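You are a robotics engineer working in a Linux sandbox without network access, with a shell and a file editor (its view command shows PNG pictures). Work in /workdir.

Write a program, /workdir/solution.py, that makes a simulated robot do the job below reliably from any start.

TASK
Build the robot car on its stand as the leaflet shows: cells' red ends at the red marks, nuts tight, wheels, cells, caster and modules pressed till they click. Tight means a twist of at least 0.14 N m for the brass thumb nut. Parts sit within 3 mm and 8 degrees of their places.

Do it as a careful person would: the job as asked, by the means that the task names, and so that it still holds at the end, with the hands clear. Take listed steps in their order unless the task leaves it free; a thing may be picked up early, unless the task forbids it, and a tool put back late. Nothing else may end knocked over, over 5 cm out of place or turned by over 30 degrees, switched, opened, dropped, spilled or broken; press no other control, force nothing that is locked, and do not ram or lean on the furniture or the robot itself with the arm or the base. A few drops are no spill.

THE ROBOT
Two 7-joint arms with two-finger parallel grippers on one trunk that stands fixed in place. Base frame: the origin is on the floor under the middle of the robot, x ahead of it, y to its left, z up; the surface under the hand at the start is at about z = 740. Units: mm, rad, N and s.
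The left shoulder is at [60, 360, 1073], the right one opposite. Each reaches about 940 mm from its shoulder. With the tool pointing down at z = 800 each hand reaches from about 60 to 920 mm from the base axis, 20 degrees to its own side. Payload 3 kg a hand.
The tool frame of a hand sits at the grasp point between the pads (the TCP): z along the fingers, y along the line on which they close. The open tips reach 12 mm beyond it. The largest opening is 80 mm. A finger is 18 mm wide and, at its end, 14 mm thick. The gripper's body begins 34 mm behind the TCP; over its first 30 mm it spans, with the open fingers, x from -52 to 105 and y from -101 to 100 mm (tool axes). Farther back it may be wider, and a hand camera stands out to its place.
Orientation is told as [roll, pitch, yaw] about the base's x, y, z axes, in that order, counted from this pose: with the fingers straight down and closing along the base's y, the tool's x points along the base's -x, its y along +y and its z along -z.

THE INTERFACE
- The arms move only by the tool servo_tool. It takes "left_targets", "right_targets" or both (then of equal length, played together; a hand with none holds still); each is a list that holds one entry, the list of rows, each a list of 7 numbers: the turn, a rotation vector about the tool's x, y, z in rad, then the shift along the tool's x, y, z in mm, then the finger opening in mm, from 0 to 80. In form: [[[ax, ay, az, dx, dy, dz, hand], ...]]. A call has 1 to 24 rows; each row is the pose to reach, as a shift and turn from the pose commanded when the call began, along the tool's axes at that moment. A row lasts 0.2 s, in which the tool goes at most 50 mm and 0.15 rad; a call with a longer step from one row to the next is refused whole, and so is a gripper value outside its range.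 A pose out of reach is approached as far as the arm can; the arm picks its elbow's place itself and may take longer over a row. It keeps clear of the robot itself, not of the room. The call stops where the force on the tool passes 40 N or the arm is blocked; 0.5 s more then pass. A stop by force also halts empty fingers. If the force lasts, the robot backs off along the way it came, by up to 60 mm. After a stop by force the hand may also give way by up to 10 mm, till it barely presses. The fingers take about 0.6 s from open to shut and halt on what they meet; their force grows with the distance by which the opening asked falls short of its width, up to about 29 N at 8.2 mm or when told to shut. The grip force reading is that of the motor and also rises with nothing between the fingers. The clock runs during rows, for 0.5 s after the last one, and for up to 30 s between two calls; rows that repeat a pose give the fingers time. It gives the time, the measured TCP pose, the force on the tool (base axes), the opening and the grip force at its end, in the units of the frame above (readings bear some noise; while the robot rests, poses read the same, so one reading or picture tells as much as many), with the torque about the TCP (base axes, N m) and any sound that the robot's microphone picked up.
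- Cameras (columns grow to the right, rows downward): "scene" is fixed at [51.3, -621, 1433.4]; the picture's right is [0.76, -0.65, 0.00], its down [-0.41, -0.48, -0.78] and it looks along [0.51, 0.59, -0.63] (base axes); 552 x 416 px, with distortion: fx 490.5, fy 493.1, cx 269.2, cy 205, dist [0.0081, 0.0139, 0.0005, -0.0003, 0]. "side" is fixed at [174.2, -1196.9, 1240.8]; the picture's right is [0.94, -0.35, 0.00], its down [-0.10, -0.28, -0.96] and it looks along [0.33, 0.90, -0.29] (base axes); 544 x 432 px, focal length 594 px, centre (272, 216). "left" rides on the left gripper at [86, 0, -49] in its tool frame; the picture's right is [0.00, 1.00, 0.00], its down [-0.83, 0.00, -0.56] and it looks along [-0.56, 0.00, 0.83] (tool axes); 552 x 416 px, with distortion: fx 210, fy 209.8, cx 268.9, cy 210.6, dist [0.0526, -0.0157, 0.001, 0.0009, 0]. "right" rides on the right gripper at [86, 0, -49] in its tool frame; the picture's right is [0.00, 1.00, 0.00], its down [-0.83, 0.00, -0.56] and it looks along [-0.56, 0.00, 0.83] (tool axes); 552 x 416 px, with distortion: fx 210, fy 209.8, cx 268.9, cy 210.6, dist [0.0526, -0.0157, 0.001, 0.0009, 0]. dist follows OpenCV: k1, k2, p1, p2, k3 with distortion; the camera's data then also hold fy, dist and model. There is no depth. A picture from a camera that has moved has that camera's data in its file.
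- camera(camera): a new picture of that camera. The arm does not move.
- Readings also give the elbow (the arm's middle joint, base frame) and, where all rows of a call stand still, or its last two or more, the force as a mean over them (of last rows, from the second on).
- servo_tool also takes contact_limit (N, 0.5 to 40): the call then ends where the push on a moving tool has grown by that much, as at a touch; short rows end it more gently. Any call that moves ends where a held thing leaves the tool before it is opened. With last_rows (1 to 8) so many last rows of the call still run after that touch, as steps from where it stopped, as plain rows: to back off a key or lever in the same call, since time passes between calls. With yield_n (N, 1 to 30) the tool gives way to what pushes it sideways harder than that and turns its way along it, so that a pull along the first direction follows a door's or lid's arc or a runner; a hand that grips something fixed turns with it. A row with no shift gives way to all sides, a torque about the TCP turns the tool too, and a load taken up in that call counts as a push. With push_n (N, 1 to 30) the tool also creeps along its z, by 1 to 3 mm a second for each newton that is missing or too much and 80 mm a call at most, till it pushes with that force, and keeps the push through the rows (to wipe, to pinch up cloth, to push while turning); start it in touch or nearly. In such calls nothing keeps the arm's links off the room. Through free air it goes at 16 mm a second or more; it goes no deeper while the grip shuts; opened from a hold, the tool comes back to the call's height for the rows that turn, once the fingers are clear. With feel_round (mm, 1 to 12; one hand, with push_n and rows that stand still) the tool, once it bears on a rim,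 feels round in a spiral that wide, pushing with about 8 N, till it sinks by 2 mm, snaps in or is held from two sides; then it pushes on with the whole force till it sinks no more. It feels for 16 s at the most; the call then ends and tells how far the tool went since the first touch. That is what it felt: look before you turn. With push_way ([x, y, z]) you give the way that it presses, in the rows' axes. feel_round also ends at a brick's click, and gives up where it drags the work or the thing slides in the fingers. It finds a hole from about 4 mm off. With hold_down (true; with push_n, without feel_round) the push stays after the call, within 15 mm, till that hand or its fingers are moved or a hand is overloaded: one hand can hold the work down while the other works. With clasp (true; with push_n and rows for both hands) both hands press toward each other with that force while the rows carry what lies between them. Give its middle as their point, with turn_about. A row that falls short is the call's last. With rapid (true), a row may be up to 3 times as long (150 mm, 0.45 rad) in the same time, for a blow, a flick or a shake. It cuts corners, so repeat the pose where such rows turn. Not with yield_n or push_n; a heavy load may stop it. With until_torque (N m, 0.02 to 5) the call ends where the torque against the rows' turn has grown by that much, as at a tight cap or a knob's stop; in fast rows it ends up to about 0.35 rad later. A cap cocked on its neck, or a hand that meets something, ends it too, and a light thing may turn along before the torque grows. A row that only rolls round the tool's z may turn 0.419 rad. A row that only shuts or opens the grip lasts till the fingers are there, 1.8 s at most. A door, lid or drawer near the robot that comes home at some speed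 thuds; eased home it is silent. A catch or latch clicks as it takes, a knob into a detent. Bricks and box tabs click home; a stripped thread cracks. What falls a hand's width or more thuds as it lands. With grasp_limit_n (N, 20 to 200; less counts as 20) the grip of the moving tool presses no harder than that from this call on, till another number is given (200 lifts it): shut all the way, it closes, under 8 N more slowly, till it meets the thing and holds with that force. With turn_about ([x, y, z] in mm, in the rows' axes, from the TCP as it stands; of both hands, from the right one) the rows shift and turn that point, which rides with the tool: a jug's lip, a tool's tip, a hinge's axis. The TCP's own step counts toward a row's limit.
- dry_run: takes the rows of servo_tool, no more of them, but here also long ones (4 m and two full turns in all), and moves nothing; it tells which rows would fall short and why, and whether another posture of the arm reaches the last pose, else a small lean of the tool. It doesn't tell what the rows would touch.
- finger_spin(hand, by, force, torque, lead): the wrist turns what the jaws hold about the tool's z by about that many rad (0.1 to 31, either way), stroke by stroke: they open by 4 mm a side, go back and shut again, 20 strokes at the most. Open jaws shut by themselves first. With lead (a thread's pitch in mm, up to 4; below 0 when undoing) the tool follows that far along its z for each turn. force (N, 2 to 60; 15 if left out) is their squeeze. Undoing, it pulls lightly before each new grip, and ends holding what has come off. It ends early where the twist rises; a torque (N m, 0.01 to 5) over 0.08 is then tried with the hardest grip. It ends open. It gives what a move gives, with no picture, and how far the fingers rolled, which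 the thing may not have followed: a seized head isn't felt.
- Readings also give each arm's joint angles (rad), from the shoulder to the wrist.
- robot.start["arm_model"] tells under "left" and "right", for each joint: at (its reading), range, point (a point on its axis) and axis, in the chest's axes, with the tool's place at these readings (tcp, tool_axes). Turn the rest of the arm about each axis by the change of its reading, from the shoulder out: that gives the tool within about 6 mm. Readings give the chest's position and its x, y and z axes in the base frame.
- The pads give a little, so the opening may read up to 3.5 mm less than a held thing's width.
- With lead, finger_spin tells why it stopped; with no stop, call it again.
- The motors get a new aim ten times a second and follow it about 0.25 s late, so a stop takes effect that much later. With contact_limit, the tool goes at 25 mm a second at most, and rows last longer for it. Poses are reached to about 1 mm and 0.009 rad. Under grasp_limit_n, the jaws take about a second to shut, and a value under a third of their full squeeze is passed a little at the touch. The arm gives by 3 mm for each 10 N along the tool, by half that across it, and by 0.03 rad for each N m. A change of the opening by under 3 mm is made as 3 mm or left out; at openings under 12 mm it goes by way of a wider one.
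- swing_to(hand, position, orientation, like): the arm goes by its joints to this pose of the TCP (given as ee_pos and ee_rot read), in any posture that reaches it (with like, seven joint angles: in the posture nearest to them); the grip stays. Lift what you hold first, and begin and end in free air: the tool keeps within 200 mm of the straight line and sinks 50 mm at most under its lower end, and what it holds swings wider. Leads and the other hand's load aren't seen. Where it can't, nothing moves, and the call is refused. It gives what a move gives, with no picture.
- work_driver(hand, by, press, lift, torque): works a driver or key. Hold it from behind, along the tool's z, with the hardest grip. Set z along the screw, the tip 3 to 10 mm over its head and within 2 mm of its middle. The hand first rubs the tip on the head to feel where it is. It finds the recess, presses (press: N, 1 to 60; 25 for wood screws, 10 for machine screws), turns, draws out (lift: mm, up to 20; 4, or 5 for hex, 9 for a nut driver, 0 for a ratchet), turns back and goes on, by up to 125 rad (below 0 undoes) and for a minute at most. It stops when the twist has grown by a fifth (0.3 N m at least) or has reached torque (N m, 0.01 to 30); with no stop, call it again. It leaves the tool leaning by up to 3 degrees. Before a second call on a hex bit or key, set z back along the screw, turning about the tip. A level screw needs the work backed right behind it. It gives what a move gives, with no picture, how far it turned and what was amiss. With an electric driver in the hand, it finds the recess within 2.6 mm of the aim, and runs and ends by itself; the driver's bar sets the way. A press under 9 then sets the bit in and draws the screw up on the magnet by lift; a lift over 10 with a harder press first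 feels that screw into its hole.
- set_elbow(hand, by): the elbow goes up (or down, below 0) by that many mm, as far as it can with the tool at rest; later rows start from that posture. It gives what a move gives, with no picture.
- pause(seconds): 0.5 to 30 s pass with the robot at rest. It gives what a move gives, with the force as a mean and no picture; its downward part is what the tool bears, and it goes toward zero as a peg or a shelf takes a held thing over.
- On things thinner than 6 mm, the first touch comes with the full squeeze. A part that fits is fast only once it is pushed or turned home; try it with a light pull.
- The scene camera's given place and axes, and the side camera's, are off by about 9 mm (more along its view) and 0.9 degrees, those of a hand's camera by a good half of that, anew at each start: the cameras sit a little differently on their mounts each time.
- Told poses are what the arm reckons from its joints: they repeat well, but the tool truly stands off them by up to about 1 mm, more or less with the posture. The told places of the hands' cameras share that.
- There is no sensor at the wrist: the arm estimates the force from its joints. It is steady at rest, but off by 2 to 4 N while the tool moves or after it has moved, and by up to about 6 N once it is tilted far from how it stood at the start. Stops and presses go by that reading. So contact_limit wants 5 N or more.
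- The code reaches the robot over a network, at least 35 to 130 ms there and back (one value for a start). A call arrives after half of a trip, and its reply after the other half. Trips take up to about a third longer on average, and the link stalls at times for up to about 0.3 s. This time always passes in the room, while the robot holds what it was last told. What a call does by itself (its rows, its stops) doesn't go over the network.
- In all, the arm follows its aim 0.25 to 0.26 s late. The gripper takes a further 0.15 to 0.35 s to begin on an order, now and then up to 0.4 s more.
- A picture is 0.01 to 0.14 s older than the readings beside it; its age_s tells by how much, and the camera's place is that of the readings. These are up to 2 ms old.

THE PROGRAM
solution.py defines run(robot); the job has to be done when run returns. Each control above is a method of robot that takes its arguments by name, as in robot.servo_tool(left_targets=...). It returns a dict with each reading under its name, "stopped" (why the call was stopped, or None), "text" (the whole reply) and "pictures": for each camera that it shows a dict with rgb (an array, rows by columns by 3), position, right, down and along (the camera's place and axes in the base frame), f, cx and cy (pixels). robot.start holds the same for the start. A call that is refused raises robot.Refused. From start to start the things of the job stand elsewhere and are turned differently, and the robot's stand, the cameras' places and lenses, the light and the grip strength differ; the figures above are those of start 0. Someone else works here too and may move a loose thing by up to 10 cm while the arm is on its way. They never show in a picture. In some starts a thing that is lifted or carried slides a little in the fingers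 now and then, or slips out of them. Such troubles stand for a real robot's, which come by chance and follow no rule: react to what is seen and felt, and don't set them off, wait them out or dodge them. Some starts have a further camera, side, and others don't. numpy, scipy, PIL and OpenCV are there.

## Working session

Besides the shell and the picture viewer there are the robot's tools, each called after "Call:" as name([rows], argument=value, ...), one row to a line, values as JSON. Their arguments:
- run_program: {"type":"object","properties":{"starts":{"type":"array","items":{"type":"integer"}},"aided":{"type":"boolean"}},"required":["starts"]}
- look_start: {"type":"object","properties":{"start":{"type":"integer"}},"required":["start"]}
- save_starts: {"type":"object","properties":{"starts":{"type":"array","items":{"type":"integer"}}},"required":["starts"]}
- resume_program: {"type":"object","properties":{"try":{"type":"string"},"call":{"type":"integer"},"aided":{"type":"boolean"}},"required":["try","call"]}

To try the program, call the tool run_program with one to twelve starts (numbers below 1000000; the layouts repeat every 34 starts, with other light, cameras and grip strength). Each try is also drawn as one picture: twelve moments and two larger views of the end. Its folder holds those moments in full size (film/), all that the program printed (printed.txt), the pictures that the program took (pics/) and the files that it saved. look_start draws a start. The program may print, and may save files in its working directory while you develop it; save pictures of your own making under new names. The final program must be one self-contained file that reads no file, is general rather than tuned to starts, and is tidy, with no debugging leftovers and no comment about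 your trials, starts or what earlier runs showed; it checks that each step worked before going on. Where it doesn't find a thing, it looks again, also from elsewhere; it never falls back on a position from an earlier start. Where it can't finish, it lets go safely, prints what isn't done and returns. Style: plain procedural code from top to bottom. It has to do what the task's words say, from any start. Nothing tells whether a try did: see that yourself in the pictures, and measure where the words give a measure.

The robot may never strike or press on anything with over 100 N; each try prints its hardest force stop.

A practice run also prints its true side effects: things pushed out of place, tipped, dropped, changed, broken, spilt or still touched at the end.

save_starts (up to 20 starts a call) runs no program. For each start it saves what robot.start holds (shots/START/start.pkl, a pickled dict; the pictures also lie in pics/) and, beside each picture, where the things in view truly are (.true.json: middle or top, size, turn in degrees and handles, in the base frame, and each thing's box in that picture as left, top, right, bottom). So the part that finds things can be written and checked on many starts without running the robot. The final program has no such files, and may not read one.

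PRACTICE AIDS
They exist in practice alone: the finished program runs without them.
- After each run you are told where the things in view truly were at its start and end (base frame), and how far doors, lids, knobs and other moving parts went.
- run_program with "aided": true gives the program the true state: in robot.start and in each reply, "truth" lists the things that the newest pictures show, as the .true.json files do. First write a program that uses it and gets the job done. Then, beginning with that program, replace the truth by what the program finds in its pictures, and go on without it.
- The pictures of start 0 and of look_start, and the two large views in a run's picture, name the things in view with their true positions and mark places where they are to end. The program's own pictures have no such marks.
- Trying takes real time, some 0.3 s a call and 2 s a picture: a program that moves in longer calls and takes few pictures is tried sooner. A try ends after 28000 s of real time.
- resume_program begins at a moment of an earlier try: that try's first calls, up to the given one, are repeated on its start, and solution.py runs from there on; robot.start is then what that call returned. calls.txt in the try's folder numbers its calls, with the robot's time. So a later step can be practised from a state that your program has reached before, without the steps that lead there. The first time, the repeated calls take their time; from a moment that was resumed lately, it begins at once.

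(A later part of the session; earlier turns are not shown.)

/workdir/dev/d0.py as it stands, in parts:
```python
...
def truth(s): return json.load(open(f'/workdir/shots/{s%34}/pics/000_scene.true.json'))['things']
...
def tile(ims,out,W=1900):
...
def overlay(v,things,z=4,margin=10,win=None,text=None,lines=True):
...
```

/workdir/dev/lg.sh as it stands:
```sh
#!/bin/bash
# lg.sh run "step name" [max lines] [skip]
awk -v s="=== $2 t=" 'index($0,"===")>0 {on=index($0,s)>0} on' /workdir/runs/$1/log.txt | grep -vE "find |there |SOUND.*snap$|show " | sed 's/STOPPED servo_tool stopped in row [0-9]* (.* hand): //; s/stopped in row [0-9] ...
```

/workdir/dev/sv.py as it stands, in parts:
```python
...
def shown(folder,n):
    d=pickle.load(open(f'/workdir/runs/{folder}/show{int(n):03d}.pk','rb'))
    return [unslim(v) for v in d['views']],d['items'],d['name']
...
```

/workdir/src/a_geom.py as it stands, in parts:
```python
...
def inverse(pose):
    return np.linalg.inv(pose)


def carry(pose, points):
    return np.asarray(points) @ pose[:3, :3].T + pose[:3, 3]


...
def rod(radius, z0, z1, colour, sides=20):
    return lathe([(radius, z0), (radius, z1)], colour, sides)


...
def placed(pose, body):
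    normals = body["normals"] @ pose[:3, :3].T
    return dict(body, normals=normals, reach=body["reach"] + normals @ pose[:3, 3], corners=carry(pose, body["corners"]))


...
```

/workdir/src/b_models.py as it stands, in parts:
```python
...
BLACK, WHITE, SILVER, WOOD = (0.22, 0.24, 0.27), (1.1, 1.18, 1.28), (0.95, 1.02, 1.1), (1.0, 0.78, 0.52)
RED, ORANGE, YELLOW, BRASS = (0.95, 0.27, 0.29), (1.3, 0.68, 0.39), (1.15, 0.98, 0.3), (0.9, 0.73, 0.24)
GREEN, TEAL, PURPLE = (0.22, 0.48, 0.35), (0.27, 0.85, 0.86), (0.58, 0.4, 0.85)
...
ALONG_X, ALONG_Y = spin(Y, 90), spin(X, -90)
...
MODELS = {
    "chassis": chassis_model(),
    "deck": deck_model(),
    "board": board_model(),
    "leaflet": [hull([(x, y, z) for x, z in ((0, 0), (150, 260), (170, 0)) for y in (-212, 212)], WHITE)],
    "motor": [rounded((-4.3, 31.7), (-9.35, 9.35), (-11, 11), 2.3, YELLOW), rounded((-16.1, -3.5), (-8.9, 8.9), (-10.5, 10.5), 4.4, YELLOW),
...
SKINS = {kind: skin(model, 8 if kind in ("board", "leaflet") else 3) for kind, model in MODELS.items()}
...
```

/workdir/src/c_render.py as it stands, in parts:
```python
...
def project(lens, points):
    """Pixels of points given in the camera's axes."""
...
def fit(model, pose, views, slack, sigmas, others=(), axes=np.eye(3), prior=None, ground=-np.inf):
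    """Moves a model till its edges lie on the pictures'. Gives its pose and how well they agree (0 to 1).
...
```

```bash
cd /workdir; for s in 50 42; do W=130 dev/lg.sh 020_start$s "controller" 75 | grep -vE "down |hover |press (5|9|17|25) "; done
```

```text
784 === controller t=1469 cpu=123 real=2345
784 PLAN fit right  lean -0>0 w 52.6 cost 8 (824.1 -363.1 740.0) (774.8 -20.2 793.8)
794 found 0.82 [-1.3 0.2 -0.2 | 0 -0.4 0.1]
799 shut 51.50 52.60 [0.2 -0.3 -0.1 | -0.3 -0.2 -0.3] (1.5 -1.2 0.2)
801 first 0.80 [-0.3 -0.1 0.4 | 0.4 -0.5 0.2]
808 load 0.82 px 0.20 [-0.3 0 0.3 | 0 -0.2 0.1] tight 0.78 [-0.1 -0.1 0.2 | 0.5 -0.7 0.3]
808 base 0.78 [-0.5 0.3 -1.4 | 0 -0.1 -0.1] (774.7 -19.9 788.8)
810 load 0.75 px 0.23 [0 -0.1 0 | -0.1 0 0.2] tight 0.75 [0 -0.2 0.1 | 0.4 -0.4 0.3]
810 base 0.76 [0 0 0.3 | -0.1 -0.3 0] (774.7 -19.9 789.1)
811 aim [-0.3 0.1 0.1 | 0 0.1 -0.2] (0.7 -0.9 0.5)
812 in True (0 0.2 2.1) (2.2 -2.3 1.4)
813 feel it sank and bears again, or is held from two sides 
it sank and bears again, or is held from two sides (0.4 0.3 2.1) (0.8 -1.0 2.5)
816 load 0.75 px 0.27 [0 -0.1 0 | 0 0 0.2] tight 0.75 [0 -0.2 0.1 | 0.5 -0.5 0.4]
816 base 0.75 [0 -0.1 0 | 0 0.1 0] (774.8 -20 789.0)
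819 aim [0.5 -0.4 -0.4 | 0.1 0.3 -0.1] (1.0 -0.7 -0.2)
820 in False (0.3 -0.2 2.1) (0.8 -0.8 3.8)
821 feel it sank and bears again, or is held from two sides (-0.2 -1.3 2.3) (2.2 0.1 1.6)
824 load 0.74 px 0.22 [0.1 -0.1 -0.1 | 0 0 0.2] tight 0.74 [0 -0.2 0.1 | 0.4 -0.4 0.3]
824 base 0.66 [-0.1 0 -0.8 | -0.1 0.7 0.1] (774.6 -20 788.2)
827 aim [-0.2 0.5 0.4 | 0.1 -0.2 -0.1] (1.4 -1.3 -0.7)
828 in True (0.8 -0.1 3.3) (1.1 -0.8 -0.3)
829 feel it sank and bears again, or is held from two sides (1.1 -1.8 3.1) (0.9 0.9 0.4)
830 SETBACK it would not go in
835 set False (-0.3 -0.1 0.2) (1.4 -1.0 -0.1)
839 rests [0.5 -0.1 0 | 0 0 0.1]
839 PLAN fit right  lean -0>1 w 52.6 cost 8 (825.0 -363.1 740.0) (774.3 -20 791.8)
846 found 0.83 [-0.3 0 -1.0 | 0.1 -0.4 0.2]
851 shut 51.50 52.60 [-0.3 -0.2 -0.5 | 0 -0.1 0.4] (1.4 -0.9 0.8)
853 first 0.82 [0.1 -0.1 0.2 | -0.1 -0.3 -0.3]
860 load 0.82 px 0.24 [-0.4 0 0.3 | -0.1 -0.2 0.0] tight 0.82 [0 -0.1 0.3 | -0.1 -0.5 -0.2]
860 base 0.78 [1.6 -1.1 1.4 | -0.2 -0.3 0.4] (776.3 -21.1 789.5)
862 load 0.75 px 0.22 [-0.1 -0.1 0 | -0.1 0 0.2] tight 0.75 [0 -0.1 0.2 | -0.1 -0.3 -0.1]
862 base 0.79 [0 -0.1 -0.5 | 0.2 -0.1 0.0] (776.2 -21.2 789.1)
865 aim [0.5 0.1 -0.5 | 0 -0.1 0.2] (1.7 -1.4 -0.3)
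866 in True (-0.2 0.1 3.6) (1.3 -1.4 -0.1)
867 feel it sank and bears again, or is held from two sides (-2.0 -0.9 1.9) (2.1 0.4 0.8)
870   press 13 None (-1.5 -0.9 1.3) (0 -1.4 12.2) 51.50
872   eased (-1.8 -0.3 0.5) (5.4 1.4 1.4)
880 base 0.84 [-0.7 -0.4 -0.1 | 0.2 0.1 -0.9] (775.5 -21.6 789.0)
880 check 0.82 [0.2 0.1 0.3 | 0 -1.0 0.1]
880 RESULT controller fast True clicks 1 home True
721 === controller t=1409 cpu=139 real=2189
721 PLAN fit right  lean -0>-1 w 52.6 cost 7 (617.5 -435.2 740.0) (727.8 -23.0 795.5)
730 found 0.83 [0.2 0.4 0.3 | -0.7 0.1 0.5]
735 shut 51.70 52.60 [0 0.3 -0.3 | 0.1 -0.1 -0.1] (-1.7 1.4 0.9)
737 first 0.77 [-0.3 -0.2 0.3 | 0.1 0.5 -0.1]
744 load 0.78 px 0.42 [-0.5 0 0.5 | -0.1 -0.2 -0.1] tight 0.72 [-0.1 -0.1 0.3 | 0 0.2 -0.2]
744 base 0.82 [-0.1 0.6 1.4 | -0.2 0.1 0.1] (728.1 -22.4 793.2)
746 load 0.71 px 0.36 [-0.3 0.1 0.3 | -0.3 -0.2 -0.3] tight 0.68 [0 -0.1 0.2 | 0 0.3 -0.4]
746 base 0.81 [0 -0.1 -0.1 | 0.3 -0.9 0.2] (728.1 -22.5 793.1)
749 aim [0 0 0.1 | 0.6 -0.2 -0.1] (-1.1 2.3 -1.8)
750 in True (0.5 -0.1 2.3) (-1.7 2.6 0.2)
751 feel it sank and bears again, or is held from two sides , 1.0]]
it sank and bears again, or is held from two sides (-0.8 -1.8 2.1) (1.0 2.4 1.8)
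754 load 0.73 px 0.32 [-0.3 0 0.3 | -0.3 -0.3 -0.3] tight 0.69 [-0.1 -0.1 0.2 | 0 0.2 -0.3]
754 base 0.58 [-0.2 -0.2 -1.7 | 0.6 1.3 0.0] (727.9 -22.7 791.4)
757 aim [0 -0.4 -0.9 | 0 0.1 0] (-2.1 -0.2 6.8)
758 in True (-0.6 0.3 5.4) (-1.6 1.1 0.7)
759 feel it sank and bears again, or is held from two sides 
it sank and bears again, or is held from two sides (-1.4 -1.4 3.5) (2.1 1.5 0.2)
762 load 0.70 px 0.50 [-0.1 0 0.2 | 0.1 0.5 -0.2] tight 0.67 [0 -0.2 0.2 | 0.3 1.0 -0.3]
762 base 0.59 [0.2 0.3 0.9 | 0.1 0 -0.1] (728.1 -22.4 792.3)
765 aim [0.2 -0.3 -0.3 | 0 0 0.0] (-0.3 0.5 -0.1)
766 in True (0.4 1.1 5.8) (-1.8 0.7 -0.4)
767 feel it sank and bears again, or is held from two sides  snap
it sank and bears again, or is held from two sides (-1.2 1.3 -1.6) (0.1 0.9 -0.8)
768   eased (-1.2 1.3 -1.6) (-0.9 0.5 0.7)
776 base 0.77 [-1.3 1.0 -2.8 | -1.0 0.5 1.8] (726.8 -21.3 789.6)
776 check 0.76 [0 0 0.7 | -0.4 -0.3 0.6]
776 RESULT controller fast True clicks 1 home True
```

```bash
cd /workdir; for s in 42 48 50 35 38; do echo "-- $s"; awk '/===/{printf "\n%s%s: ", $3, ($4 ~ /^t=/ ? "" : $4)} / base /{gsub(/\)/,"",$NF); printf "%s ", $NF}' runs/020_start$s/log.txt | cut -c1-90 | tr '\n' '|' ; echo; done;  W=130 dev/lg.sh 020_start42 "deck" 75 | grep -vE "down |hover "; W=130 dev/lg.sh 020_start42 "servo" 75 | tail -22
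```

```text
-- 42
|prepare: |caster: 766.2 765.8 765.7 |leftcell: 766.3 766.5 767.1 |rightcell: 766.0 766.5 767.2 |leftmotor: 767.5 767.3 767.3 |rightmotor: 767.7 767.5 767.2 |leftwheel: 766.6 766.6 766.7 |rightwheel: 766.5 766.5 767.4 |deck: 767.4 767.7 767.7 792.0 |frontnut: 793.0 793.2 793.2 |rearnut: 793.7 793.2 793.9 |servo: 792.3 792.5 791.9 |controller: 793.2 793.1 791.4 792.3 789.6 |radio: 790.7 790.5 790.5 |buzzer: |leftlamp: 790.3 789.3 788.7 |rightlamp: 789.4 788.1 789.4 |driver: 789.8 790.1 790.0 |sonar: 790.1 790.0 790.4 |end: |
-- 48
|prepare: |caster: 767.3 767.2 766.7 |leftcell: 766.1 766.4 765.9 |rightcell: 765.9 766.6 766.2 |leftmotor: 765.5 766.5 766.8 |rightmotor: 767.2 766.9 766.8 |leftwheel: 767.3 766.5 767.3 |rightwheel: 765.6 766.3 764.7 |deck: 767.0 767.1 789.9 |frontnut: 789.9 790.0 789.6 |rearnut: 790.7 790.7 790.5 |servo: 788.8 789.7 789.9 |controller: 789.2 789.8 789.6 789.4 788.8 789.5 789.4 789.3 789.1 |radio: 789.9 790.4 789.1 |buzzer: 788.8 789.0 789.0 |leftlamp: 789.4 788.8 789.7 |rightlamp: 788.1 788.6 787.8 |driver: 789.3 789.7 789.4 |sonar: 789.4 789.6 789.4 |end: |
-- 50
|prepare: |caster: 767.5 767.8 767.2 |leftcell: 767.1 767.6 766.6 |rightcell: 767.4 767.6 767.4 |leftmotor: 766.7 767.1 767.8 |rightmotor: 765.8 766.2 766.4 |leftwheel: 767.0 767.1 766.4 |rightwheel: 764.9 765.4 765.3 |deck: 767.0 767.1 791.9 |frontnut: 790.7 791.1 788.9 |rearnut: 788.4 788.9 789.0 |servo: 789.9 791.2 790.2 |controller: 788.8 789.1 789.0 788.2 789.5 789.1 789.0 |radio: 790.1 790.7 790.6 |buzzer: 788.9 789.5 789.0 |leftlamp: 790.5 789.2 788.1 |rightlamp: 790.9 791.3 791.0 |driver: 789.3 788.8 789.1 |sonar: 790.2 790.5 790.4 |end: |
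-- 35
|prepare: |caster: 767.1 767.5 767.9 |leftcell: 765.8 766.9 766.5 |rightcell: 766.4 766.7 767.1 |leftmotor: 766.5 766.6 766.1 |rightmotor: 766.7 766.3 766.6 |leftwheel: 766.3 766.3 766.3 |rightwheel: 766.2 766.0 766.5 |deck: 765.3 767.5 767.2 790.2 |frontnut: |rearnut: |servo: 789.1 789.2 785.6 786.2 788.2 789.9 788.7 |controller: 790.3 790.3 790.1 790.4 |radio: 789.9 789.9 789.7 |buzzer: 790.5 790.8 791.0 |leftlamp: 788.6 789.4 788.8 789.4 787.9 786.6 791.0 790.7 789.2 789.7 790.7 788.5 789.6 78|rightlamp: 791.1 790.4 787.6 788.8 789.3 789.2 789.2 787.2 788.1 787.8 787.2 787.6 787.8 7|driver: 789.8 790.2 790.9 |sonar: 789.0 789.6 790.1 |end: |
-- 38
|prepare: |caster: 767.1 767.4 768.5 |leftcell: 767.1 767.1 767.2 |rightcell: 766.7 767.4 767.2 |leftmotor: 767.2 767.4 766.9 |rightmotor: 766.4 767.2 767.6 |leftwheel: 765.9 766.3 766.9 |rightwheel: 766.6 766.5 766.4 |deck: 767.3 767.4 790.4 |frontnut: 788.6 788.6 790.0 |rearnut: 789.2 789.6 789.9 |servo: 788.6 789.2 790.1 |controller: 790.2 790.5 790.4 |radio: 790.0 790.4 789.5 |buzzer: 790.1 790.2 790.4 |leftlamp: 789.8 788.2 790.4 |rightlamp: 790.8 789.5 791.6 791.9 790.7 790.3 790.7 791.4 790.5 788.4 787.3 786.8 790.7 7|driver: 789.8 790.2 789.8 |sonar: 790.4 790.5 790.3 |end: |
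517 === deck t=781 cpu=110 real=1039
517 PLAN fit left  lean -0>1 w 58 cost 4 (652.4 186.0 758.0) (725.4 -20 790.3)
527 base 0.44 [1.3 0.1 0 | -0.2 0.5 0] (726.7 -19.5 767.4)
533 found 0.78 [-0.1 0.6 -0.5 | -0.2 0.3 0.1]
538 shut 57.30 58 [0.3 -0.5 0.3 | 0 0 0.0] (0.8 -2.0 0.9)
540 first 0.37 [0 0.1 0.2 | 0 -0.2 0.1]
545 load 0.39 px 0.41 [-0.1 -0.1 0 | -0.1 0.2 0.0] tight 0.41 [0 -0.2 0 | -0.1 0 0.0]
545 base 0.47 [0.1 -0.1 0.2 | 0.1 -0.2 -0.2] (726.8 -19.6 767.7)
547 aim [0.2 -0.1 -0.2 | -0.2 0.1 -0.2] (0.3 -1.5 2.2)
548 in True (0.2 -0.6 17.7) (0.6 -3.0 2.2)
549 feel it sank and bears again, or is held from two sides (-0.8 -0.9 2.4) (-0.1 0.2 2.2)
552 load 0.37 px 2.74 [0 0.2 0 | 0.4 1.4 0] tight 0.36 [0 0.1 0.2 | 0.4 1.3 0.1]
552 base 0.48 [0 0 0 | 0 0 0] (726.8 -19.6 767.7)
554 aim [0.1 0.3 0 | 0 -0.3 -0.1] (-0.6 -1.1 0.4)
555 in False (1.0 -0.4 3.1) (-0.7 -0.5 5.0)
556 feel it sank and bears again, or is held from two sides 
it sank and bears again, or is held from two sides (-0.4 0.4 0.4) (2.0 -0.2 2.8)
564 base 0.57 [0.3 -1.4 1.5 | 1.4 0.5 -0.9] (727.3 -21.4 792.0)
564 host 0.65 [0.2 -0.9 0.8 | 0.5 -1.2 -0.3]
564 check 0.80 [1.0 0.6 1.1 | -0.4 0 0.0]
564 RESULT deck fast True clicks 0 home True
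674 set True (0.3 0.4 0.6) (-1.0 1.7 0.1)
678 rests [-0.1 0.2 0 | 0 0 -1.3]
678 PLAN fit left  lean 0>-1 w 31 cost 2 (445.5 15.3 740.0) (650.3 -19.2 796.1)
688 found 0.77 [0.5 -0.4 0.8 | -0.6 -0.6 0.6]
690 hover 0.77 [0.7 -0.1 0.1 | 0.1 -1.3 0.3]
692 down False [0.6 -0.5 0.2 | -0.1 0.2 0.1] (0.6 -1.2 1.3)
693 shut 29.70 31 [0.6 -0.5 0.2 | -0.1 0.2 0.1] (0.4 -1.1 1.4)
695 first 0.90 [-1.2 0 0.5 | 1.3 -1.5 0.5]
702 load 0.85 px 0.26 [-0.6 0 0.4 | 0 0.2 0.2] tight 0.78 [-0.1 -0.1 -0.3 | 1.0 -2.1 0.3]
702 base 0.83 [0.6 0 -1.6 | -0.4 0.2 -0.3] (729.6 -23.3 792.3)
704 load 0.83 px 0.29 [-0.1 -0.1 0 | 0.4 0.3 0.6] tight 0.80 [0 -0.1 -0.3 | 1.2 -1.5 0.4]
704 base 0.69 [-0.1 -0.1 0.2 | -0.9 0 -0.1] (729.5 -23.4 792.5)
707 aim [0.1 -0.5 0.4 | -0.1 0.1 0.1] (0.8 -0.8 -0.1)
708 in False (0.2 0.3 2.6) (0.4 2.4 3.4)
709   press 5 None (0.4 0.2 2.5) (0.1 2.7 4.9) 29.70
710   press 9 None (0.4 0.2 2.2) (0.3 2.3 8.3) 29.70
711   press 13 None (0.5 0.2 2.1) (-1.7 4.2 13.4) 29.70
712   press 17 None (0.5 0.3 1.3) (-3.1 4.9 17.0) 29.70
713   eased (-0.9 0.4 1.4) (1.1 0.5 0.0)
721 base 0.79 [-1.3 0.4 -0.7 | 0.8 0.4 0.4] (728.2 -23.0 791.9)
721 check 0.78 [0.9 0 1.7 | -0.8 -2.5 0.1]
721 RESULT servo fast True clicks 1 home True
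```

```bash
cd /workdir; W=150 dev/lg.sh 020_start40 "left cell" 75 | grep -vE "down |hover |base "; grep -n -B3 -A3 "slipped" runs/020_start40/log.txt | tail -8 | cut -c1-200;  grep -n -B3 -A3 "slipped" runs/020_start35/log.txt | cut -c1-200
```

```text
71 === left cell t=112 cpu=29 real=198
71 PLAN fit left  lean 4>-0 w 17.8 cost 6 (632.3 235.0 753.9) (680.8 -6.8 774.8)
78 found 0.55 [-1.4 2.6 1.5 | 0 -1.5 0.6]
83 shut 16.80 17.80 [0.6 -0.2 -0.5 | -0.2 0.2 0.3] (-0.9 1.2 0.3)
85 first 0.72 [1.3 -0.1 -1.1 | 0 0.1 0.0]
90 the held thing left the tool
90 SETBACK it slipped out of the fingers
91 PLAN fit left  lean -0>0 w 17.8 cost 7 (417.2 242.5 748.8) (680.8 -6.8 774.8)
99 found 0.44 [2.0 -0.9 -2.9 | 0 -1.6 0.2]
104 shut 16.90 17.80 [-0.3 0.1 0.2 | 0.1 -0.1 -0.3] (0.3 0.5 0.6)
106 first 0.70 [1.0 -0.2 -1.9 | 0 0.8 0.2]
107 SETBACK no clear way for the arm
112 set False (0.2 -0.4 0.1) (0.4 1.0 -0.6)
116 rests [-0.6 2.0 0 | 0 0 -0.3]
116 PLAN fit left  lean 0>0 w 17.8 cost 7 (418.7 242.3 748.9) (680.8 -6.8 774.8)
123 found 0.44 [2.5 -0.1 -4.0 | 0 -2.6 0.6]
128 shut 16.90 17.80 [-0.6 -0.5 -0.1 | 0 -0.3 -0.2] (0 -0.1 0.1)
130 first 0.67 [2.1 -0.2 -3.4 | 0 1.5 -0.4]
131 SETBACK no clear way for the arm
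136 set False (0.9 -0.2 0.2) (-0.7 -0.8 -0.6)
140 rests [-1.3 -1.0 0 | 0 -0.1 0.2]
140 PLAN fit left  lean 1>0 w 17.8 cost 7 (418.6 241.1 745.7) (680.8 -6.8 774.8)
147 found 0.48 [3.0 -0.4 -4.0 | 0 -3.0 0.5]
147 SETBACK it lies otherwise than thought
148 PLAN set left  lean -20>-24 w 17.8 cost 8 (419.8 238.3 741.8) (400.3 150 748.9)
154 found 0.56 [-4.9 0.2 7.3 | 0 5.6 -1.1]
154 SETBACK it lies otherwise than thought
155 PLAN fit left  lean -1>0 w 17.8 cost 7 (417.1 243.0 748.7) (680.8 -6.8 774.8)
161 found 0.39 [0 -0.1 0.1 | 0 -1.2 0.9]
166 shut 16.80 17.80 [0 0.5 0.2 | -0.1 -0.1 0.5] (-0.1 0.8 0.0)
168 first 0.67 [-0.1 -0.2 0.1 | 0 0.3 -0.4]
169 SETBACK no clear way for the arm
174 set True (0.4 0 0.0) (0.6 0.4 0.5)
178 rests [0.6 -0.2 0 | 0 0 -0.1]
178 PLAN fit left  lean 0>0 w 17.8 cost 7 (418.3 242.6 748.9) (680.8 -6.8 774.8)
185 found 0.39 [1.6 -0.5 -2.8 | 0 -1.7 0.7]
190 shut 17.10 17.80 [0 0 0.1 | 0.1 0 -0.1] (-0.6 0.7 -0.2)
192 first 0.66 [1.2 -0.2 -1.7 | 0 0.9 -0.3]
193 SETBACK no clear way for the arm
198 set False (0.1 0.1 0.3) (-0.8 0.5 -1.1)
202 rests [-1.0 -0.7 0 | 0 0 0.0]
202 PLAN fit left  lean 0>0 w 17.8 cost 7 (417.5 242.7 748.9) (680.8 -6.8 774.8)
209 found 0.42 [1.9 -0.2 -2.5 | 0 -1.6 0.5]
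214 shut 16.90 17.80 [-0.9 0.9 -0.2 | 0.2 0 0.3] (0.6 -0.3 1.7)
216 first 0.68 [1.2 -0.2 -1.5 | 0 0.8 -0.3]
217 SETBACK no clear way for the arm
222 set False (0.3 -0.1 0.1) (-0.6 0.3 -0.6)
226 rests [-0.8 -0.2 0 | 0 0 0]
226 PLAN fit left  lean 0>0 w 17.8 cost 7 (418.5 242.7 748.9) (680.8 -6.8 774.8)
233 found 0.44 [2.3 -0.2 -3.4 | 0 -1.9 0.6]
238 shut 17.10 17.80 [-0.5 -0.9 -0.8 | -0.4 -0.2 0.4] (-0.7 -1.2 -0.8)
240 first 0.65 [1.4 -0.2 -2.2 | 0 1.4 -0.2]
241 the held thing left the tool
241 SETBACK it slipped out of the fingers
383 PLAN fit right  lean -17>-7 w 17.8 cost 10 (247.1 -537.1 748.9) (680.8 -6.8 774.8)
391 SETBACK it is not where it was
400 PLAN fit left  lean -0>0 w 17.8 cost 7 (428.5 257.2 748.8) (680.8 -6.8 774.8)
410 found 0.47 [-0.3 -1.5 0.6 | 0 0.3 -0.8]
415 shut 16.80 17.80 [0.1 -0.3 0 | 0.1 0 0.0] (-0.4 -0.2 2.3)
--
843-1902 show 262
844-1909 load 0.91 px 7.98 [0.0 -0.0 3.5 | 0.1 -1.3 -0.3] tight 0.84 [-0.1 -0.1 2.8 | 0.0 -0.8 -0.2]
845-1909 base 0.71 [-1.3 1.3 -3.9 | -0.3 2.7 0.0] (674.9 -21.5 787.7)
846:1910 SETBACK it slipped out of the fingers
847-1918 find servo 0.15
848-1918 show 263
849-1924 find servo 0.37
299-443 first 0.63 [-0.1 0.0 0.0 | 0.6 -0.1 0.2]
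300-443 show 52
301-444 STOPPED servo_tool stopped in row 5 (left hand): the held thing left the tool; the commanded pose is now the measured one
302:444 SETBACK it slipped out of the fingers
303-452 find deck 0.92
304-452 show 53
305-452 PLAN fit left  lean 0>1 w 58 cost 3 (757.3 250.2 758.0) (725.1 80.7 788.2)
```

```bash
cd /workdir; grep -E "^(12[0-9]|16[0-9]|24[0-9]|25[0-9]) (show|find)" runs/020_start40/log.txt | tr '\n' ';'; cd dev;  python sv.py 020_start40 12 020_start48/31 020_start50/19 -z 3 -m 14
```

```text
123 find cell 0.84;125 show 12;161 find cell 0.80;163 show 17;168 show 18;240 show 27;250 find cell 0.36;250 show 28;256 find cell 0.38;256 show 29;
```

View /workdir/v/s.png

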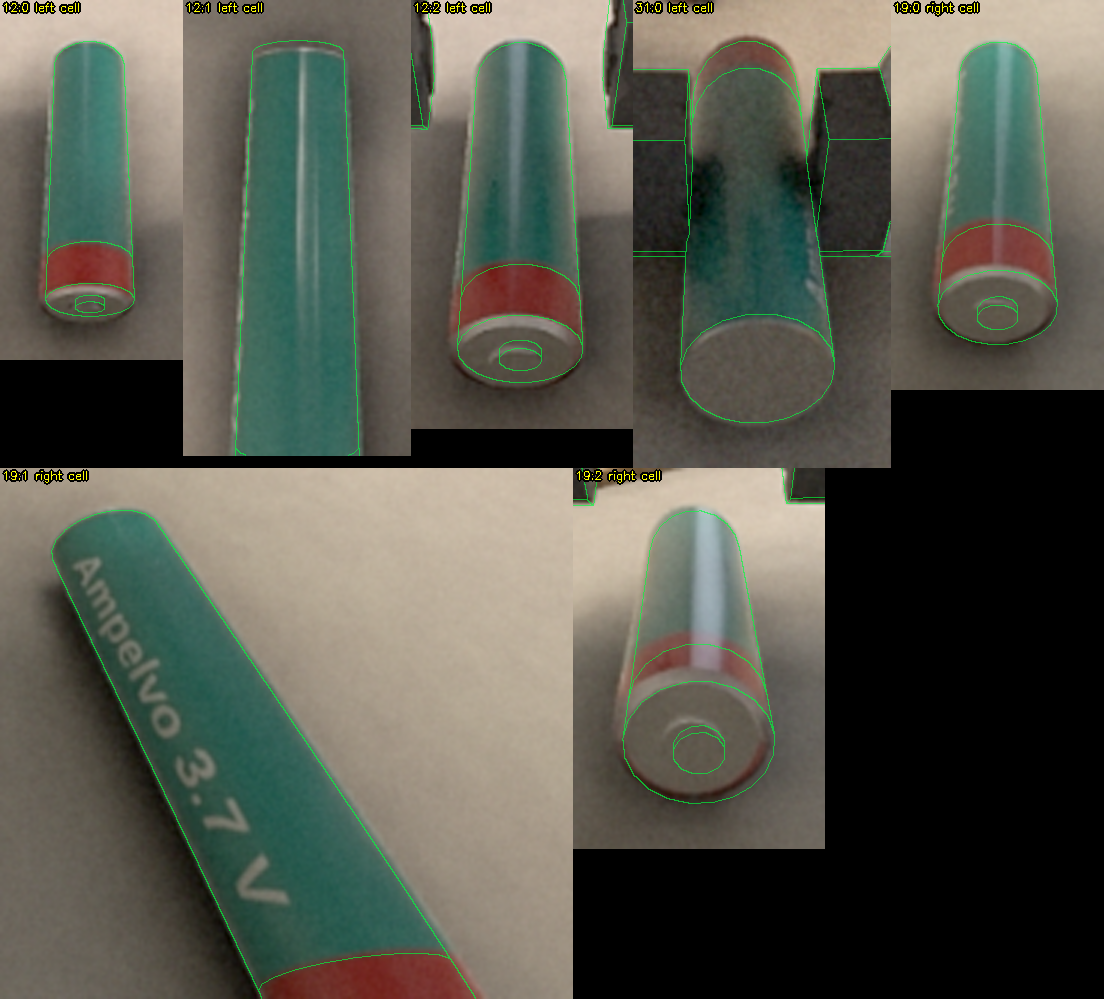

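```bash
cd /workdir/dev; grep -E " cell " t32.txt | awk '{printf "%s/%s ", $1,$2}'; cat > t35.py <<'EOF'
from sv import *
ims=[]
for l in open('t32.txt'):
    p=l.split()
    if p[2]!='cell' or (p[0]=='40' and int(p[1])>12): continue
    vs,items,_=shown('020_start'+p[0],p[1]);pose=items[0][1]
    for v in vs[1:2]:
        for x in (-28,30):
            c=carry(inverse(v['camera'])@pose,[(x,0,0)]);px=project(v['lens'],c)[0];r=int(14*210/c[0,2])
            if r<px[0]<552-r and r<px[1]<416-r and r>17 and v['open'][int(px[1]),int(px[0])]:
                z=max(2,int(round(110/r)))
                ims.append(overlay(v,[(MODELS['cell'],pose)],z,win=np.r_[px-r,px+r].astype(int),text=f'{p[0]}/{p[1]}',lines=False))
tile(ims[:14],'s',1500)
EOF
python t35.py
```

```text
35/13 35/18 38/11 38/16 40/7 40/9 40/12 40/17 40/20 40/23 40/26 40/49 42/20 42/25 48/30 48/35 50/14 50/19 
```

View /workdir/v/s.png

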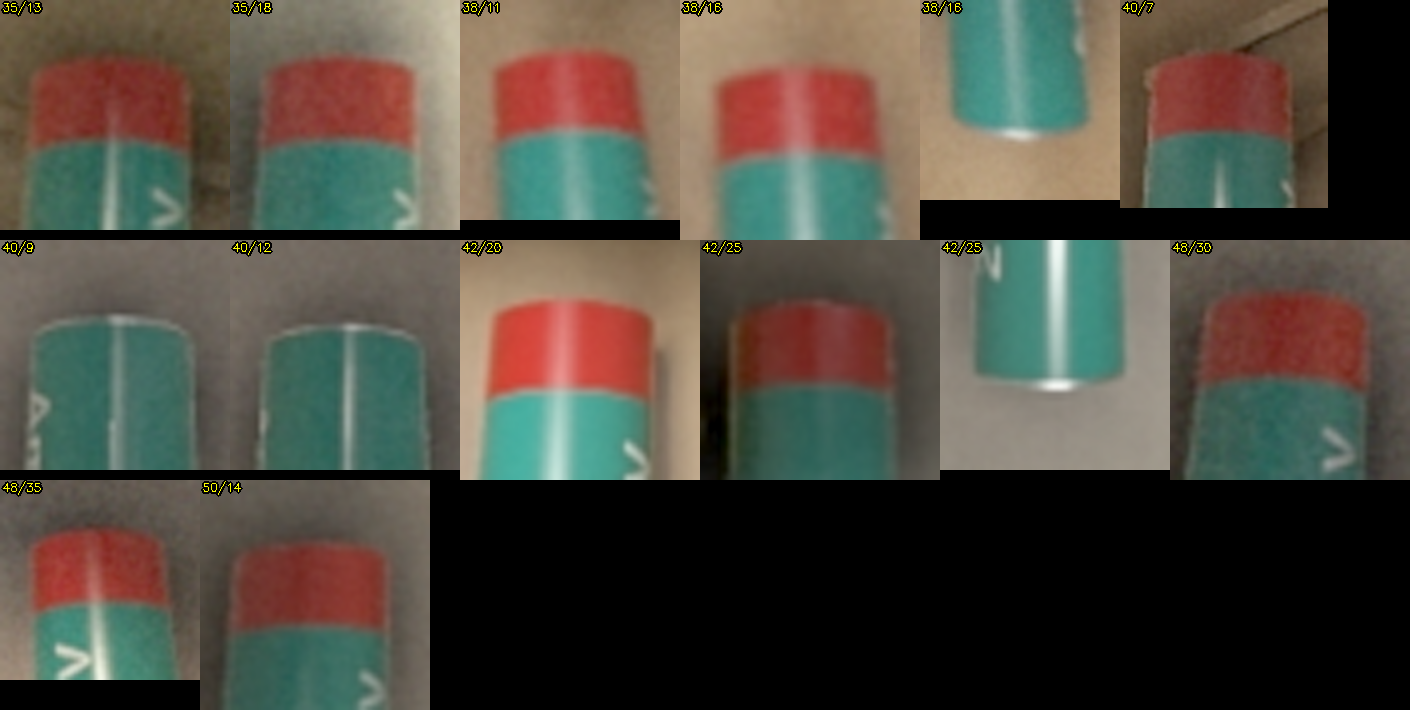

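```bash
cd /workdir/dev; python -c "
from d0 import *
for t in truth(4):
    print(t['name'],t['size'],end='; ')
"; cat > t36.py <<'EOF'
from sv import *
import multiprocessing as mp
S=[]
for x in '35/13 35/18 38/11 38/16 40/7 40/9 40/12 42/20 42/25 48/30 48/35 50/14 50/19'.split():
    vs,items,_=shown('020_start'+x[:2],x[3:]);S.append((vs,items[0][1],[(MODELS[k],p) for k,p in items[1:]]))
def model(p):
    R,a,b,c,r,d,e,nr,n=p
    return [placed(ALONG_X,body) for body in (rod(R,a,b,TEAL),rod(R,c,a,RED),rod(r,d,e,SILVER),rod(nr,n,d,SILVER,12))]
def one(a):
    k,p,pose=a;vs,_,others=S[k]
    return fit(model(p),pose,vs,(2,2,2,3,3,4),(1.5,1,1),others,ground=carry(pose,SKINS['cell'])[:,2].min())
if __name__=='__main__':
  with mp.Pool(2) as P:
    poses=[s[1] for s in S]
    p=np.array([9,-22.4,31,-31,8.5,-31.8,31.9,3,-33.])
    def ev(p): 
        r=P.map(one,[(k,p,poses[k]) for k in range(len(S))]);return np.mean([x[1] for x in r]),[x[0] for x in r],[x[1] for x in r]
    for _ in range(2): best,poses,ags=ev(p)
    print(best,flush=True)
    for step in (0.5,0.4,0.25):
        for i in (1,2,3,4,5,6,7,8):
            for sg in (1,-1):
                q=p.copy();q[i]+=sg*step
                if q[4]>q[0]-0.1: continue
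                e,ps,a=ev(q)
                if e>best+0.0005: best,poses,p,ags=e,ps,q,a;break
        best,poses,ags=ev(p);print(round(best,3),p,np.array([x[2,3] for x in poses]),flush=True)
    print(np.array(ags))
EOF
export OMP_NUM_THREADS=1 OPENBLAS_NUM_THREADS=1; time python t36.py
```

```text
gear motor [64.0, 22.0, 33.0]; gear motor [64.0, 22.0, 33.0]; upper deck [104.0, 170.0, 9.0]; lithium cell [18.0, 65.0, 18.0]; lithium cell [18.0, 65.0, 18.0]; ball caster [28.0, 28.0, 35.0]; car wheel [58.0, 58.0, 20.0]; car wheel [58.0, 58.0, 20.0]; brass thumb nut [21.0, 21.0, 14.0]; brass thumb nut [21.0, 21.0, 14.0]; car controller [53.0, 67.0, 15.0]; steering servo [31.0, 17.0, 34.0]; headlamp [12.0, 18.0, 21.0]; headlamp [12.0, 18.0, 21.0]; car buzzer [14.0, 14.0, 19.0]; radio module [10.0, 18.0, 33.0]; 0.6041190651646633
0.608 [  9.  -22.4  31.  -31.    8.5 -31.8  32.4   3.5 -33. ] [757.04 750.   756.25 755.49 756.18 749.03 748.28 756.71 749.5  749.36 750.54 749.82 748.82]
0.603 [  9.  -22.4  31.  -31.    8.5 -31.8  32.4   3.5 -33. ] [756.96 750.19 756.36 755.53 756.19 748.97 748.26 756.7  749.46 749.31 750.54 749.86 748.97]
0.601 [  9.   -22.4   31.25 -30.75   8.5  -31.8   32.4    3.5  -33.  ] [757.11 750.62 756.04 755.41 756.19 749.15 748.34 756.06 749.35 749.24 750.53 750.02 750.14]
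[0.62 0.45 0.66 0.66 0.59 0.43 0.56 0.64 0.71 0.61 0.61 0.64 0.64]
real	0m29.309s
user	0m51.767s
sys	0m0.299s
```

```bash
cd /workdir; W=140 dev/lg.sh 020_start42 "caster" 60 | grep -E "PLAN|found|shut|SETBACK|rests|down|first"; W=140 dev/lg.sh 020_start35 "caster" 60 | grep -E "PLAN|found|shut|SETBACK|rests|down|first"; W=140 dev/lg.sh 020_start35 "servo" 90 | grep -vE "down |hover |press (5|9|17|25) " | tail -n +8
```

```text
54 PLAN set left  lean 0>24 w 18.7 cost 10 (644.5 268.0 759.9) (414.2 60.5 752.7)
64 found 0.75 [-0.6 0.6 -0.6 | 0.4 0.9 0.0]
68 down False [-0.4 0.1 -0.1 | 0.1 0.1 -0.1] (0.8 -0.7 0.5)
69 shut 17.40 18.70 [-0.4 0.1 -0.2 | 0.1 0.1 -0.1] (1.0 -0.6 0.7)
71 first 0.50 [1.7 0.2 0.8 | 0 12.0 -0.2]
81 rests [-2.3 0.1 -0.2 | -0.2 -6.8 0]
81 PLAN fit right  lean 9>-57 w 17.9 cost 8 (415.4 62.2 752.7) (638.0 -19.2 766.2)
90 found 0.79 [-0.3 0.6 -1.3 | 1.9 -1.0 0]
94 down False [-0.3 -0.6 0.3 | -0.1 0.2 0] (-0.6 -0.8 0.7)
95 shut 25.60 17.90 [-0.3 -0.6 0.3 | -0.1 0.2 0] (-0.7 -0.7 0.4)
96 SETBACK the fingers did not take it as planned
97 PLAN fit right  lean 7>-57 w 17.9 cost 8 (415.9 61.7 751.8) (638.0 -19.2 766.2)
104 found 0.82 [-1.1 0.1 -1.0 | -0.3 -0.2 0.0]
108 down False [-0.2 -0.4 0.1 | 0.2 0 0.0] (-3.5 2.5 0.4)
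109 shut 25.80 17.90 [0 -0.4 -0.1 | -0.3 0.1 -0.2] (-1.1 1.2 -0.5)
110 SETBACK the fingers did not take it as planned
111 PLAN fit right  lean 7>-57 w 17.9 cost 8 (415.8 60.4 751.4) (638.0 -19.2 766.2)
118 found 0.80 [-0.7 0.1 0.2 | -0.3 0 0.0]
122 down False [0.1 0.4 0.4 | 0 0.1 -0.1] (-2.8 2.9 0.4)
123 shut 25.80 17.90 [0 0.3 0.5 | 0 0.1 -0.1] (-2.5 3.0 0.5)
124 SETBACK the fingers did not take it as planned
125 PLAN fit right  lean 7>-57 w 17.9 cost 8 (415.2 60.1 751.5) (638.0 -19.2 766.2)
132 found 0.81 [6.6 -0.5 -0.4 | -0.9 11.0 0.0]
132 SETBACK it lies otherwise than thought
132 PLAN fit left  lean 9>-57 w 17.9 cost 8 (419.5 65.2 751.8) (638.0 -19.2 766.2)
141 found 0.82 [0.7 -0.4 -0.3 | 0.7 0 0.0]
145 down False [0.1 0.1 0.3 | -0.1 0.1 0.0] (1.3 -1.4 -0.2)
146 shut 25.80 17.90 [0.1 0.1 0.4 | -0.1 0.1 0.0] (1.4 -1.6 -0.2)
147 SETBACK the fingers did not take it as planned
148 PLAN fit left  lean 8>-57 w 17.9 cost 8 (420.1 65.3 752.1) (638.0 -19.2 766.2)
155 found 0.83 [0.6 0.1 -0.2 | -0.2 -0.6 0]
159 down False [0.3 0.3 0.5 | 0.1 0.3 0] (0.3 -0.4 0.8)
160 shut 25.80 17.90 [0.4 0.3 0.6 | 0.1 0.3 0] (0.3 -0.6 0.6)
161 SETBACK the fingers did not take it as planned
162 PLAN fit left  lean 8>-57 w 17.9 cost 8 (420.5 65.6 752.2) (638.0 -19.2 766.2)
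169 found 0.83 [0.6 0.2 -0.5 | 0.2 -0.2 0]
173 down False [-0.1 0.3 -0.5 | 0.2 0 0.3] (0.3 -0.6 0.7)
174 shut 25.60 17.90 [-0.1 0.3 -0.4 | 0.2 0 0.3] (0.3 -0.9 0.6)
175 SETBACK the fingers did not take it as planned
176 PLAN fit left  lean 8>-57 w 17.9 cost 8 (421.0 65.8 752.0) (638.0 -19.2 766.2)
183 found 0.83 [0.1 -0.3 0.8 | 0 -0.3 0]
187 down False [0.5 -0.4 0 | -0.4 0.1 0.2] (-0.4 -0.7 1.2)
188 shut 16.40 17.90 [0.5 -0.4 -0.1 | -0.3 0.1 0.2] (-1.0 -0.2 1.6)
190 first 0.84 [-1.3 0 1.1 | -0.2 0.3 -0.3]
31 PLAN set left  lean 0>-24 w 18.7 cost 10 (765.2 374.4 759.9) (459.2 75.5 752.7)
38 found 0.76 [-2.5 -0.1 2.3 | -0.9 -0.4 0.0]
42 down False [-0.2 0.1 0.1 | 0 0.1 -0.3] (-0.3 -1.2 1.4)
43 shut 17.60 18.70 [-0.2 0.1 0.1 | 0 0.1 -0.3] (-0.5 -1.1 1.6)
45 first 0.72 [-1.1 -0.2 1.2 | 0 -1.3 -0.1]
56 rests [-0.9 -0.4 0.8 | -0.9 15.7 0]
56 PLAN fit right  lean 9>-57 w 17.9 cost 7 (458.9 76.4 752.7) (639.7 80.2 765.8)
65 found 0.85 [-0.2 0.1 -0.8 | 2.5 0.6 0]
69 down False [-0.1 0.2 -0.2 | 0.1 0 -0.1] (0.4 -1.0 1.4)
70 shut 25.90 17.90 [-0.1 0.3 -0.1 | 0.1 0 -0.1] (0.4 -0.8 1.4)
71 SETBACK the fingers did not take it as planned
72 PLAN fit right  lean 7>-57 w 17.9 cost 7 (459.4 76.2 752.6) (639.7 80.2 765.8)
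79 found 0.85 [0.6 -0.3 0.1 | -1.5 1.2 0.0]
83 down False [-0.1 0.4 -0.3 | -0.1 -0.2 0.0] (0.5 -0.6 0.9)
84 shut 25.90 17.90 [-0.1 0.4 -0.2 | -0.1 -0.2 0.0] (0.5 -0.7 0.9)
85 SETBACK the fingers did not take it as planned
86 PLAN fit right  lean 9>-57 w 17.9 cost 7 (459.4 77.1 753.1) (639.7 80.2 765.8)
93 found 0.85 [-0.6 0.2 -0.2 | -0.3 -1.2 0.0]
97 down False [0.9 -0.4 0.7 | 0.3 0.3 0.2] (0.8 -1.2 1.4)
98 shut 16.50 17.90 [1.0 -0.4 0.7 | 0.3 0.3 0.2] (0.8 -1.1 1.7)
100 first 0.81 [-4.2 0 0.8 | -0.4 -3.5 -0.7]
555 rests [0.3 0.1 0 | 0 0 0.7]
555 PLAN fit left  lean 0>0 w 31 cost 2 (460.1 120.2 740.0) (646.1 80.6 793.7)
563 found 0.83 [-0.4 0.6 -0.5 | -0.5 -0.2 -0.8]
568 shut 29.70 31 [-0.7 0.2 -0.2 | 0.1 -0.2 0.0] (0.4 -0.2 1.1)
570 first 0.90 [-0.8 -0.1 -0.1 | 0.2 0.5 -0.2]
577 load 0.80 px 1.30 [1.5 -0.1 -1.5 | -0.7 -3.2 -0.5] tight 0.77 [0 -0.1 -1.1 | 0.1 -2.4 -0.4]
577 base 0.85 [-0.2 0.3 -0.8 | 0 0.2 -0.5] (724.6 81.4 789.1)
579 load 0.80 px 0.73 [1.3 -0.1 -1.0 | -0.5 -0.9 -0.5] tight 0.82 [0 -0.2 -0.7 | 0 -0.1 -0.2]
579 base 0.75 [0.1 0 0.1 | 0.2 -0.1 0.0] (724.7 81.4 789.2)
582 aim [0.2 0.1 -0.5 | 0.1 0 -0.3] (-0.5 -0.3 1.0)
583 in False (-0.4 0 0.8) (-0.7 -0.4 3.1)
586   press 13 None (0 -0.3 -1.7) (-3.6 0 12.7) 29.70
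588   press 21 None (-0.3 -0.6 -2.7) (-5.0 0.3 20.4) 29.70
590   press 30 None (-0.2 -0.7 -3.5) (-6.9 -0.7 30.3) 29.70
591   eased (-1.2 1.2 -1.4) (0.2 -2.7 1.5)
594 load 0.80 px 3.19 [0.4 -0.1 -1.6 | -0.5 2.3 -0.8] tight 0.79 [0.4 -0.1 -2.2 | -0.5 2.6 -1.4]
594 base 0.48 [-0.6 -0.1 -3.6 | -0.5 0.8 -0.1] (724.1 81.3 785.6)
597 aim [0 -0.3 0.1 | 0.1 -0.2 -0.1] (0.1 0.1 1.3)
598 in False (0.3 -0.8 3.3) (-0.1 1.3 6.8)
601   press 13 None (0.5 -0.7 1.3) (-1.1 0.9 13.1) 29.70
603   press 21 None (0.8 -1.0 1.1) (-4.0 2.0 20.7) 29.70
605   press 30 None (1.1 -1.5 1.0) (-2.9 2.6 29.1) 29.70
606   eased (-0.5 0.3 3.5) (3.0 0.3 2.2)
609 load 0.81 px 3.20 [0.3 0 -1.5 | -0.4 2.5 -1.1] tight 0.79 [0.3 -0.1 -2.1 | -0.2 2.8 -1.2]
609 base 0.47 [-0.2 0 0.5 | 0.3 0.4 0] (723.9 81.3 786.2)
611 aim [0.1 0.3 0.3 | 0.1 -0.1 0.0] (-0.3 0.1 2.2)
612 in False (0.5 0.2 2.5) (-1.1 0.5 5.4)
615   press 13 None (1.2 0.3 0.1) (0.2 -0.2 10.5) 29.70
617   press 21 None (1.1 -0.1 -0.1) (-2.5 1.5 20.4) 29.70
619   press 30 None (0.6 -0.5 -0.4) (-3.6 0.7 30.2) 29.70
620   eased (-0.7 1.1 2.7) (3.3 -1.4 4.0)
621 SETBACK it would not go in
626 set False (0.7 -0.3 0.4) (-0.2 0.1 1.3)
630 rests [2.0 -1.3 0 | 0 0 1.7]
630 PLAN fit left  lean -0>1 w 31 cost 2 (460.3 121.9 740.0) (645.3 81.6 791.7)
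637 found 0.84 [-0.8 0.4 -0.4 | -0.5 -0.1 -0.4]
642 shut 29.70 31 [0 -0.5 -0.1 | 0 0.1 0.0] (-0.5 -0.5 1.8)
644 first 0.90 [-0.6 -0.1 0.3 | 0.4 0.7 -0.1]
651 load 0.86 px 0.19 [-0.3 -0.1 0.2 | -0.1 -0.1 -0.2] tight 0.84 [0 -0.2 -0.2 | 0.3 0.1 -0.3]
651 base 0.60 [0.4 0.5 2.0 | -0.1 -2.4 -0.4] (724.3 81.8 788.2)
653 load 0.81 px 0.84 [0.8 -0.1 -0.9 | -0.3 -1.2 -0.4] tight 0.82 [0 -0.1 -0.4 | 0.3 0.2 -0.1]
653 base 0.52 [0.5 -0.4 1.8 | -0.3 -0.9 -0.3] (724.7 81.3 789.9)
654 aim [0 -0.2 -0.1 | -0.2 -0.1 -0.1] (-0.2 0.7 0.6)
655 in False (0 -0.4 2.1) (-1.5 2.0 4.9)
658   press 13 None (0.4 -0.7 0.3) (-4.1 2.0 13.4) 29.70
660   press 21 None (0.5 -1.0 -1.2) (-4.7 2.5 20.2) 29.70
661   eased (-0.5 -0.4 -0.7) (1.5 -1.0 1.3)
669 base 0.56 [0.1 -0.6 -1.3 | 0.5 0.9 -0.2] (724.9 80.7 788.7)
669 check 0.79 [-2.6 0.1 -4.1 | 0.1 0.6 -0.1]
669 RESULT servo fast True clicks 1 home False
```

```bash
cd /workdir; sed -n '106,107p' runs/020_start40/texts.txt | cut -c1-900; grep -n "REFUSED" runs/020_start40/log.txt | head -2 | cut -c1-400; grep -B8 -m1 "REFUSED" runs/020_start40/log.txt | cut -c1-200; ls runs/020_start40/world*
```

```text
106 camera real=1.1 pics=['left'] {'camera': 'left'} 'taken'
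107 servo_tool real=2.1 pics=[] {} "t: 160.4\nleft_ee_pos: [416.5, 240.9, 816.7]\nleft_ee_rot: [0.002, -0.005, -1.051]\nleft_force: [-0.2, -0.1, -0.5]\nleft_moment: [0.0, -0.11, -0.09]\nleft_finger_gap: 16.9\nleft_gripper_force: 42.5\nleft_joint angles: [0.382, 0.113, -0.052, 2.794, 0.035, 0.229, -0.756]\nleft_elbow: [171.1, 320.0, 1377.9]\nright_ee_pos: [330.2, -329.7, 1079.7]\nright_ee_rot: [-0.003, 0.003, 0.004]\nright_force: [0.3, 0.1, 0.4]\nright_moment: [0.01, 0.16, 0.18]\nright_finger_gap: 79.9\nright_gripper_force: 0.0\nright_joint angles: [0.093, -0.939, 0.017, 2.82, 0.012, 1.264, 0.094]\nright_elbow: [-146.2, -377.2, 1325.9]\nleft joints allow a turn about the tool's z of: [3.665, -3.665]\nchest position: [-0.1, 0.0, 1072.8]\nchest axes: [[1.0, 0.0, -0.0001], [0.0, 1.0, 0.0], [0.0001, 0.0, 1.0]]"
1187:2614 REFUSED swing_to it found no way there; nothing moved
1203:2638 REFUSED swing_to it found no way there; nothing moved
2605 found 0.86 [-0.4 0.7 -0.2 | -0.2 0.3 0.1]
2607 there 1.04
2607 hover 0.84 [-0.0 -0.1 -0.0 | -0.2 0.2 -0.1]
2607 show 357
2609 down False [-0.4 0.1 -0.7 | -0.1 -0.4 -0.2] (1.2 2.9 4.6)
2610 shut 16.40 17.30 [-0.4 0.3 -0.8 | -0.1 -0.4 -0.2] (2.1 3.4 5.2)
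2612 first 0.80 [-0.7 -0.1 0.2 | -0.3 1.1 0.2]
2612 show 358
2614 REFUSED swing_to it found no way there; nothing moved
runs/020_start40/world_0031.pk
runs/020_start40/world_0071.pk
runs/020_start40/world_0469.pk
runs/020_start40/world_1528.pk
runs/020_start40/world_1565.pk
runs/020_start40/world_1600.pk
runs/020_start40/world_1669.pk
runs/020_start40/world_1740.pk
runs/020_start40/world_1779.pk
runs/020_start40/world_1818.pk
runs/020_start40/world_1862.pk
runs/020_start40/world_2246.pk
runs/020_start40/world_2285.pk
runs/020_start40/world_2384.pk
runs/020_start40/world_2528.pk
runs/020_start40/world_2598.pk
runs/020_start40/world_2934.pk
runs/020_start40/world_2978.pk
```

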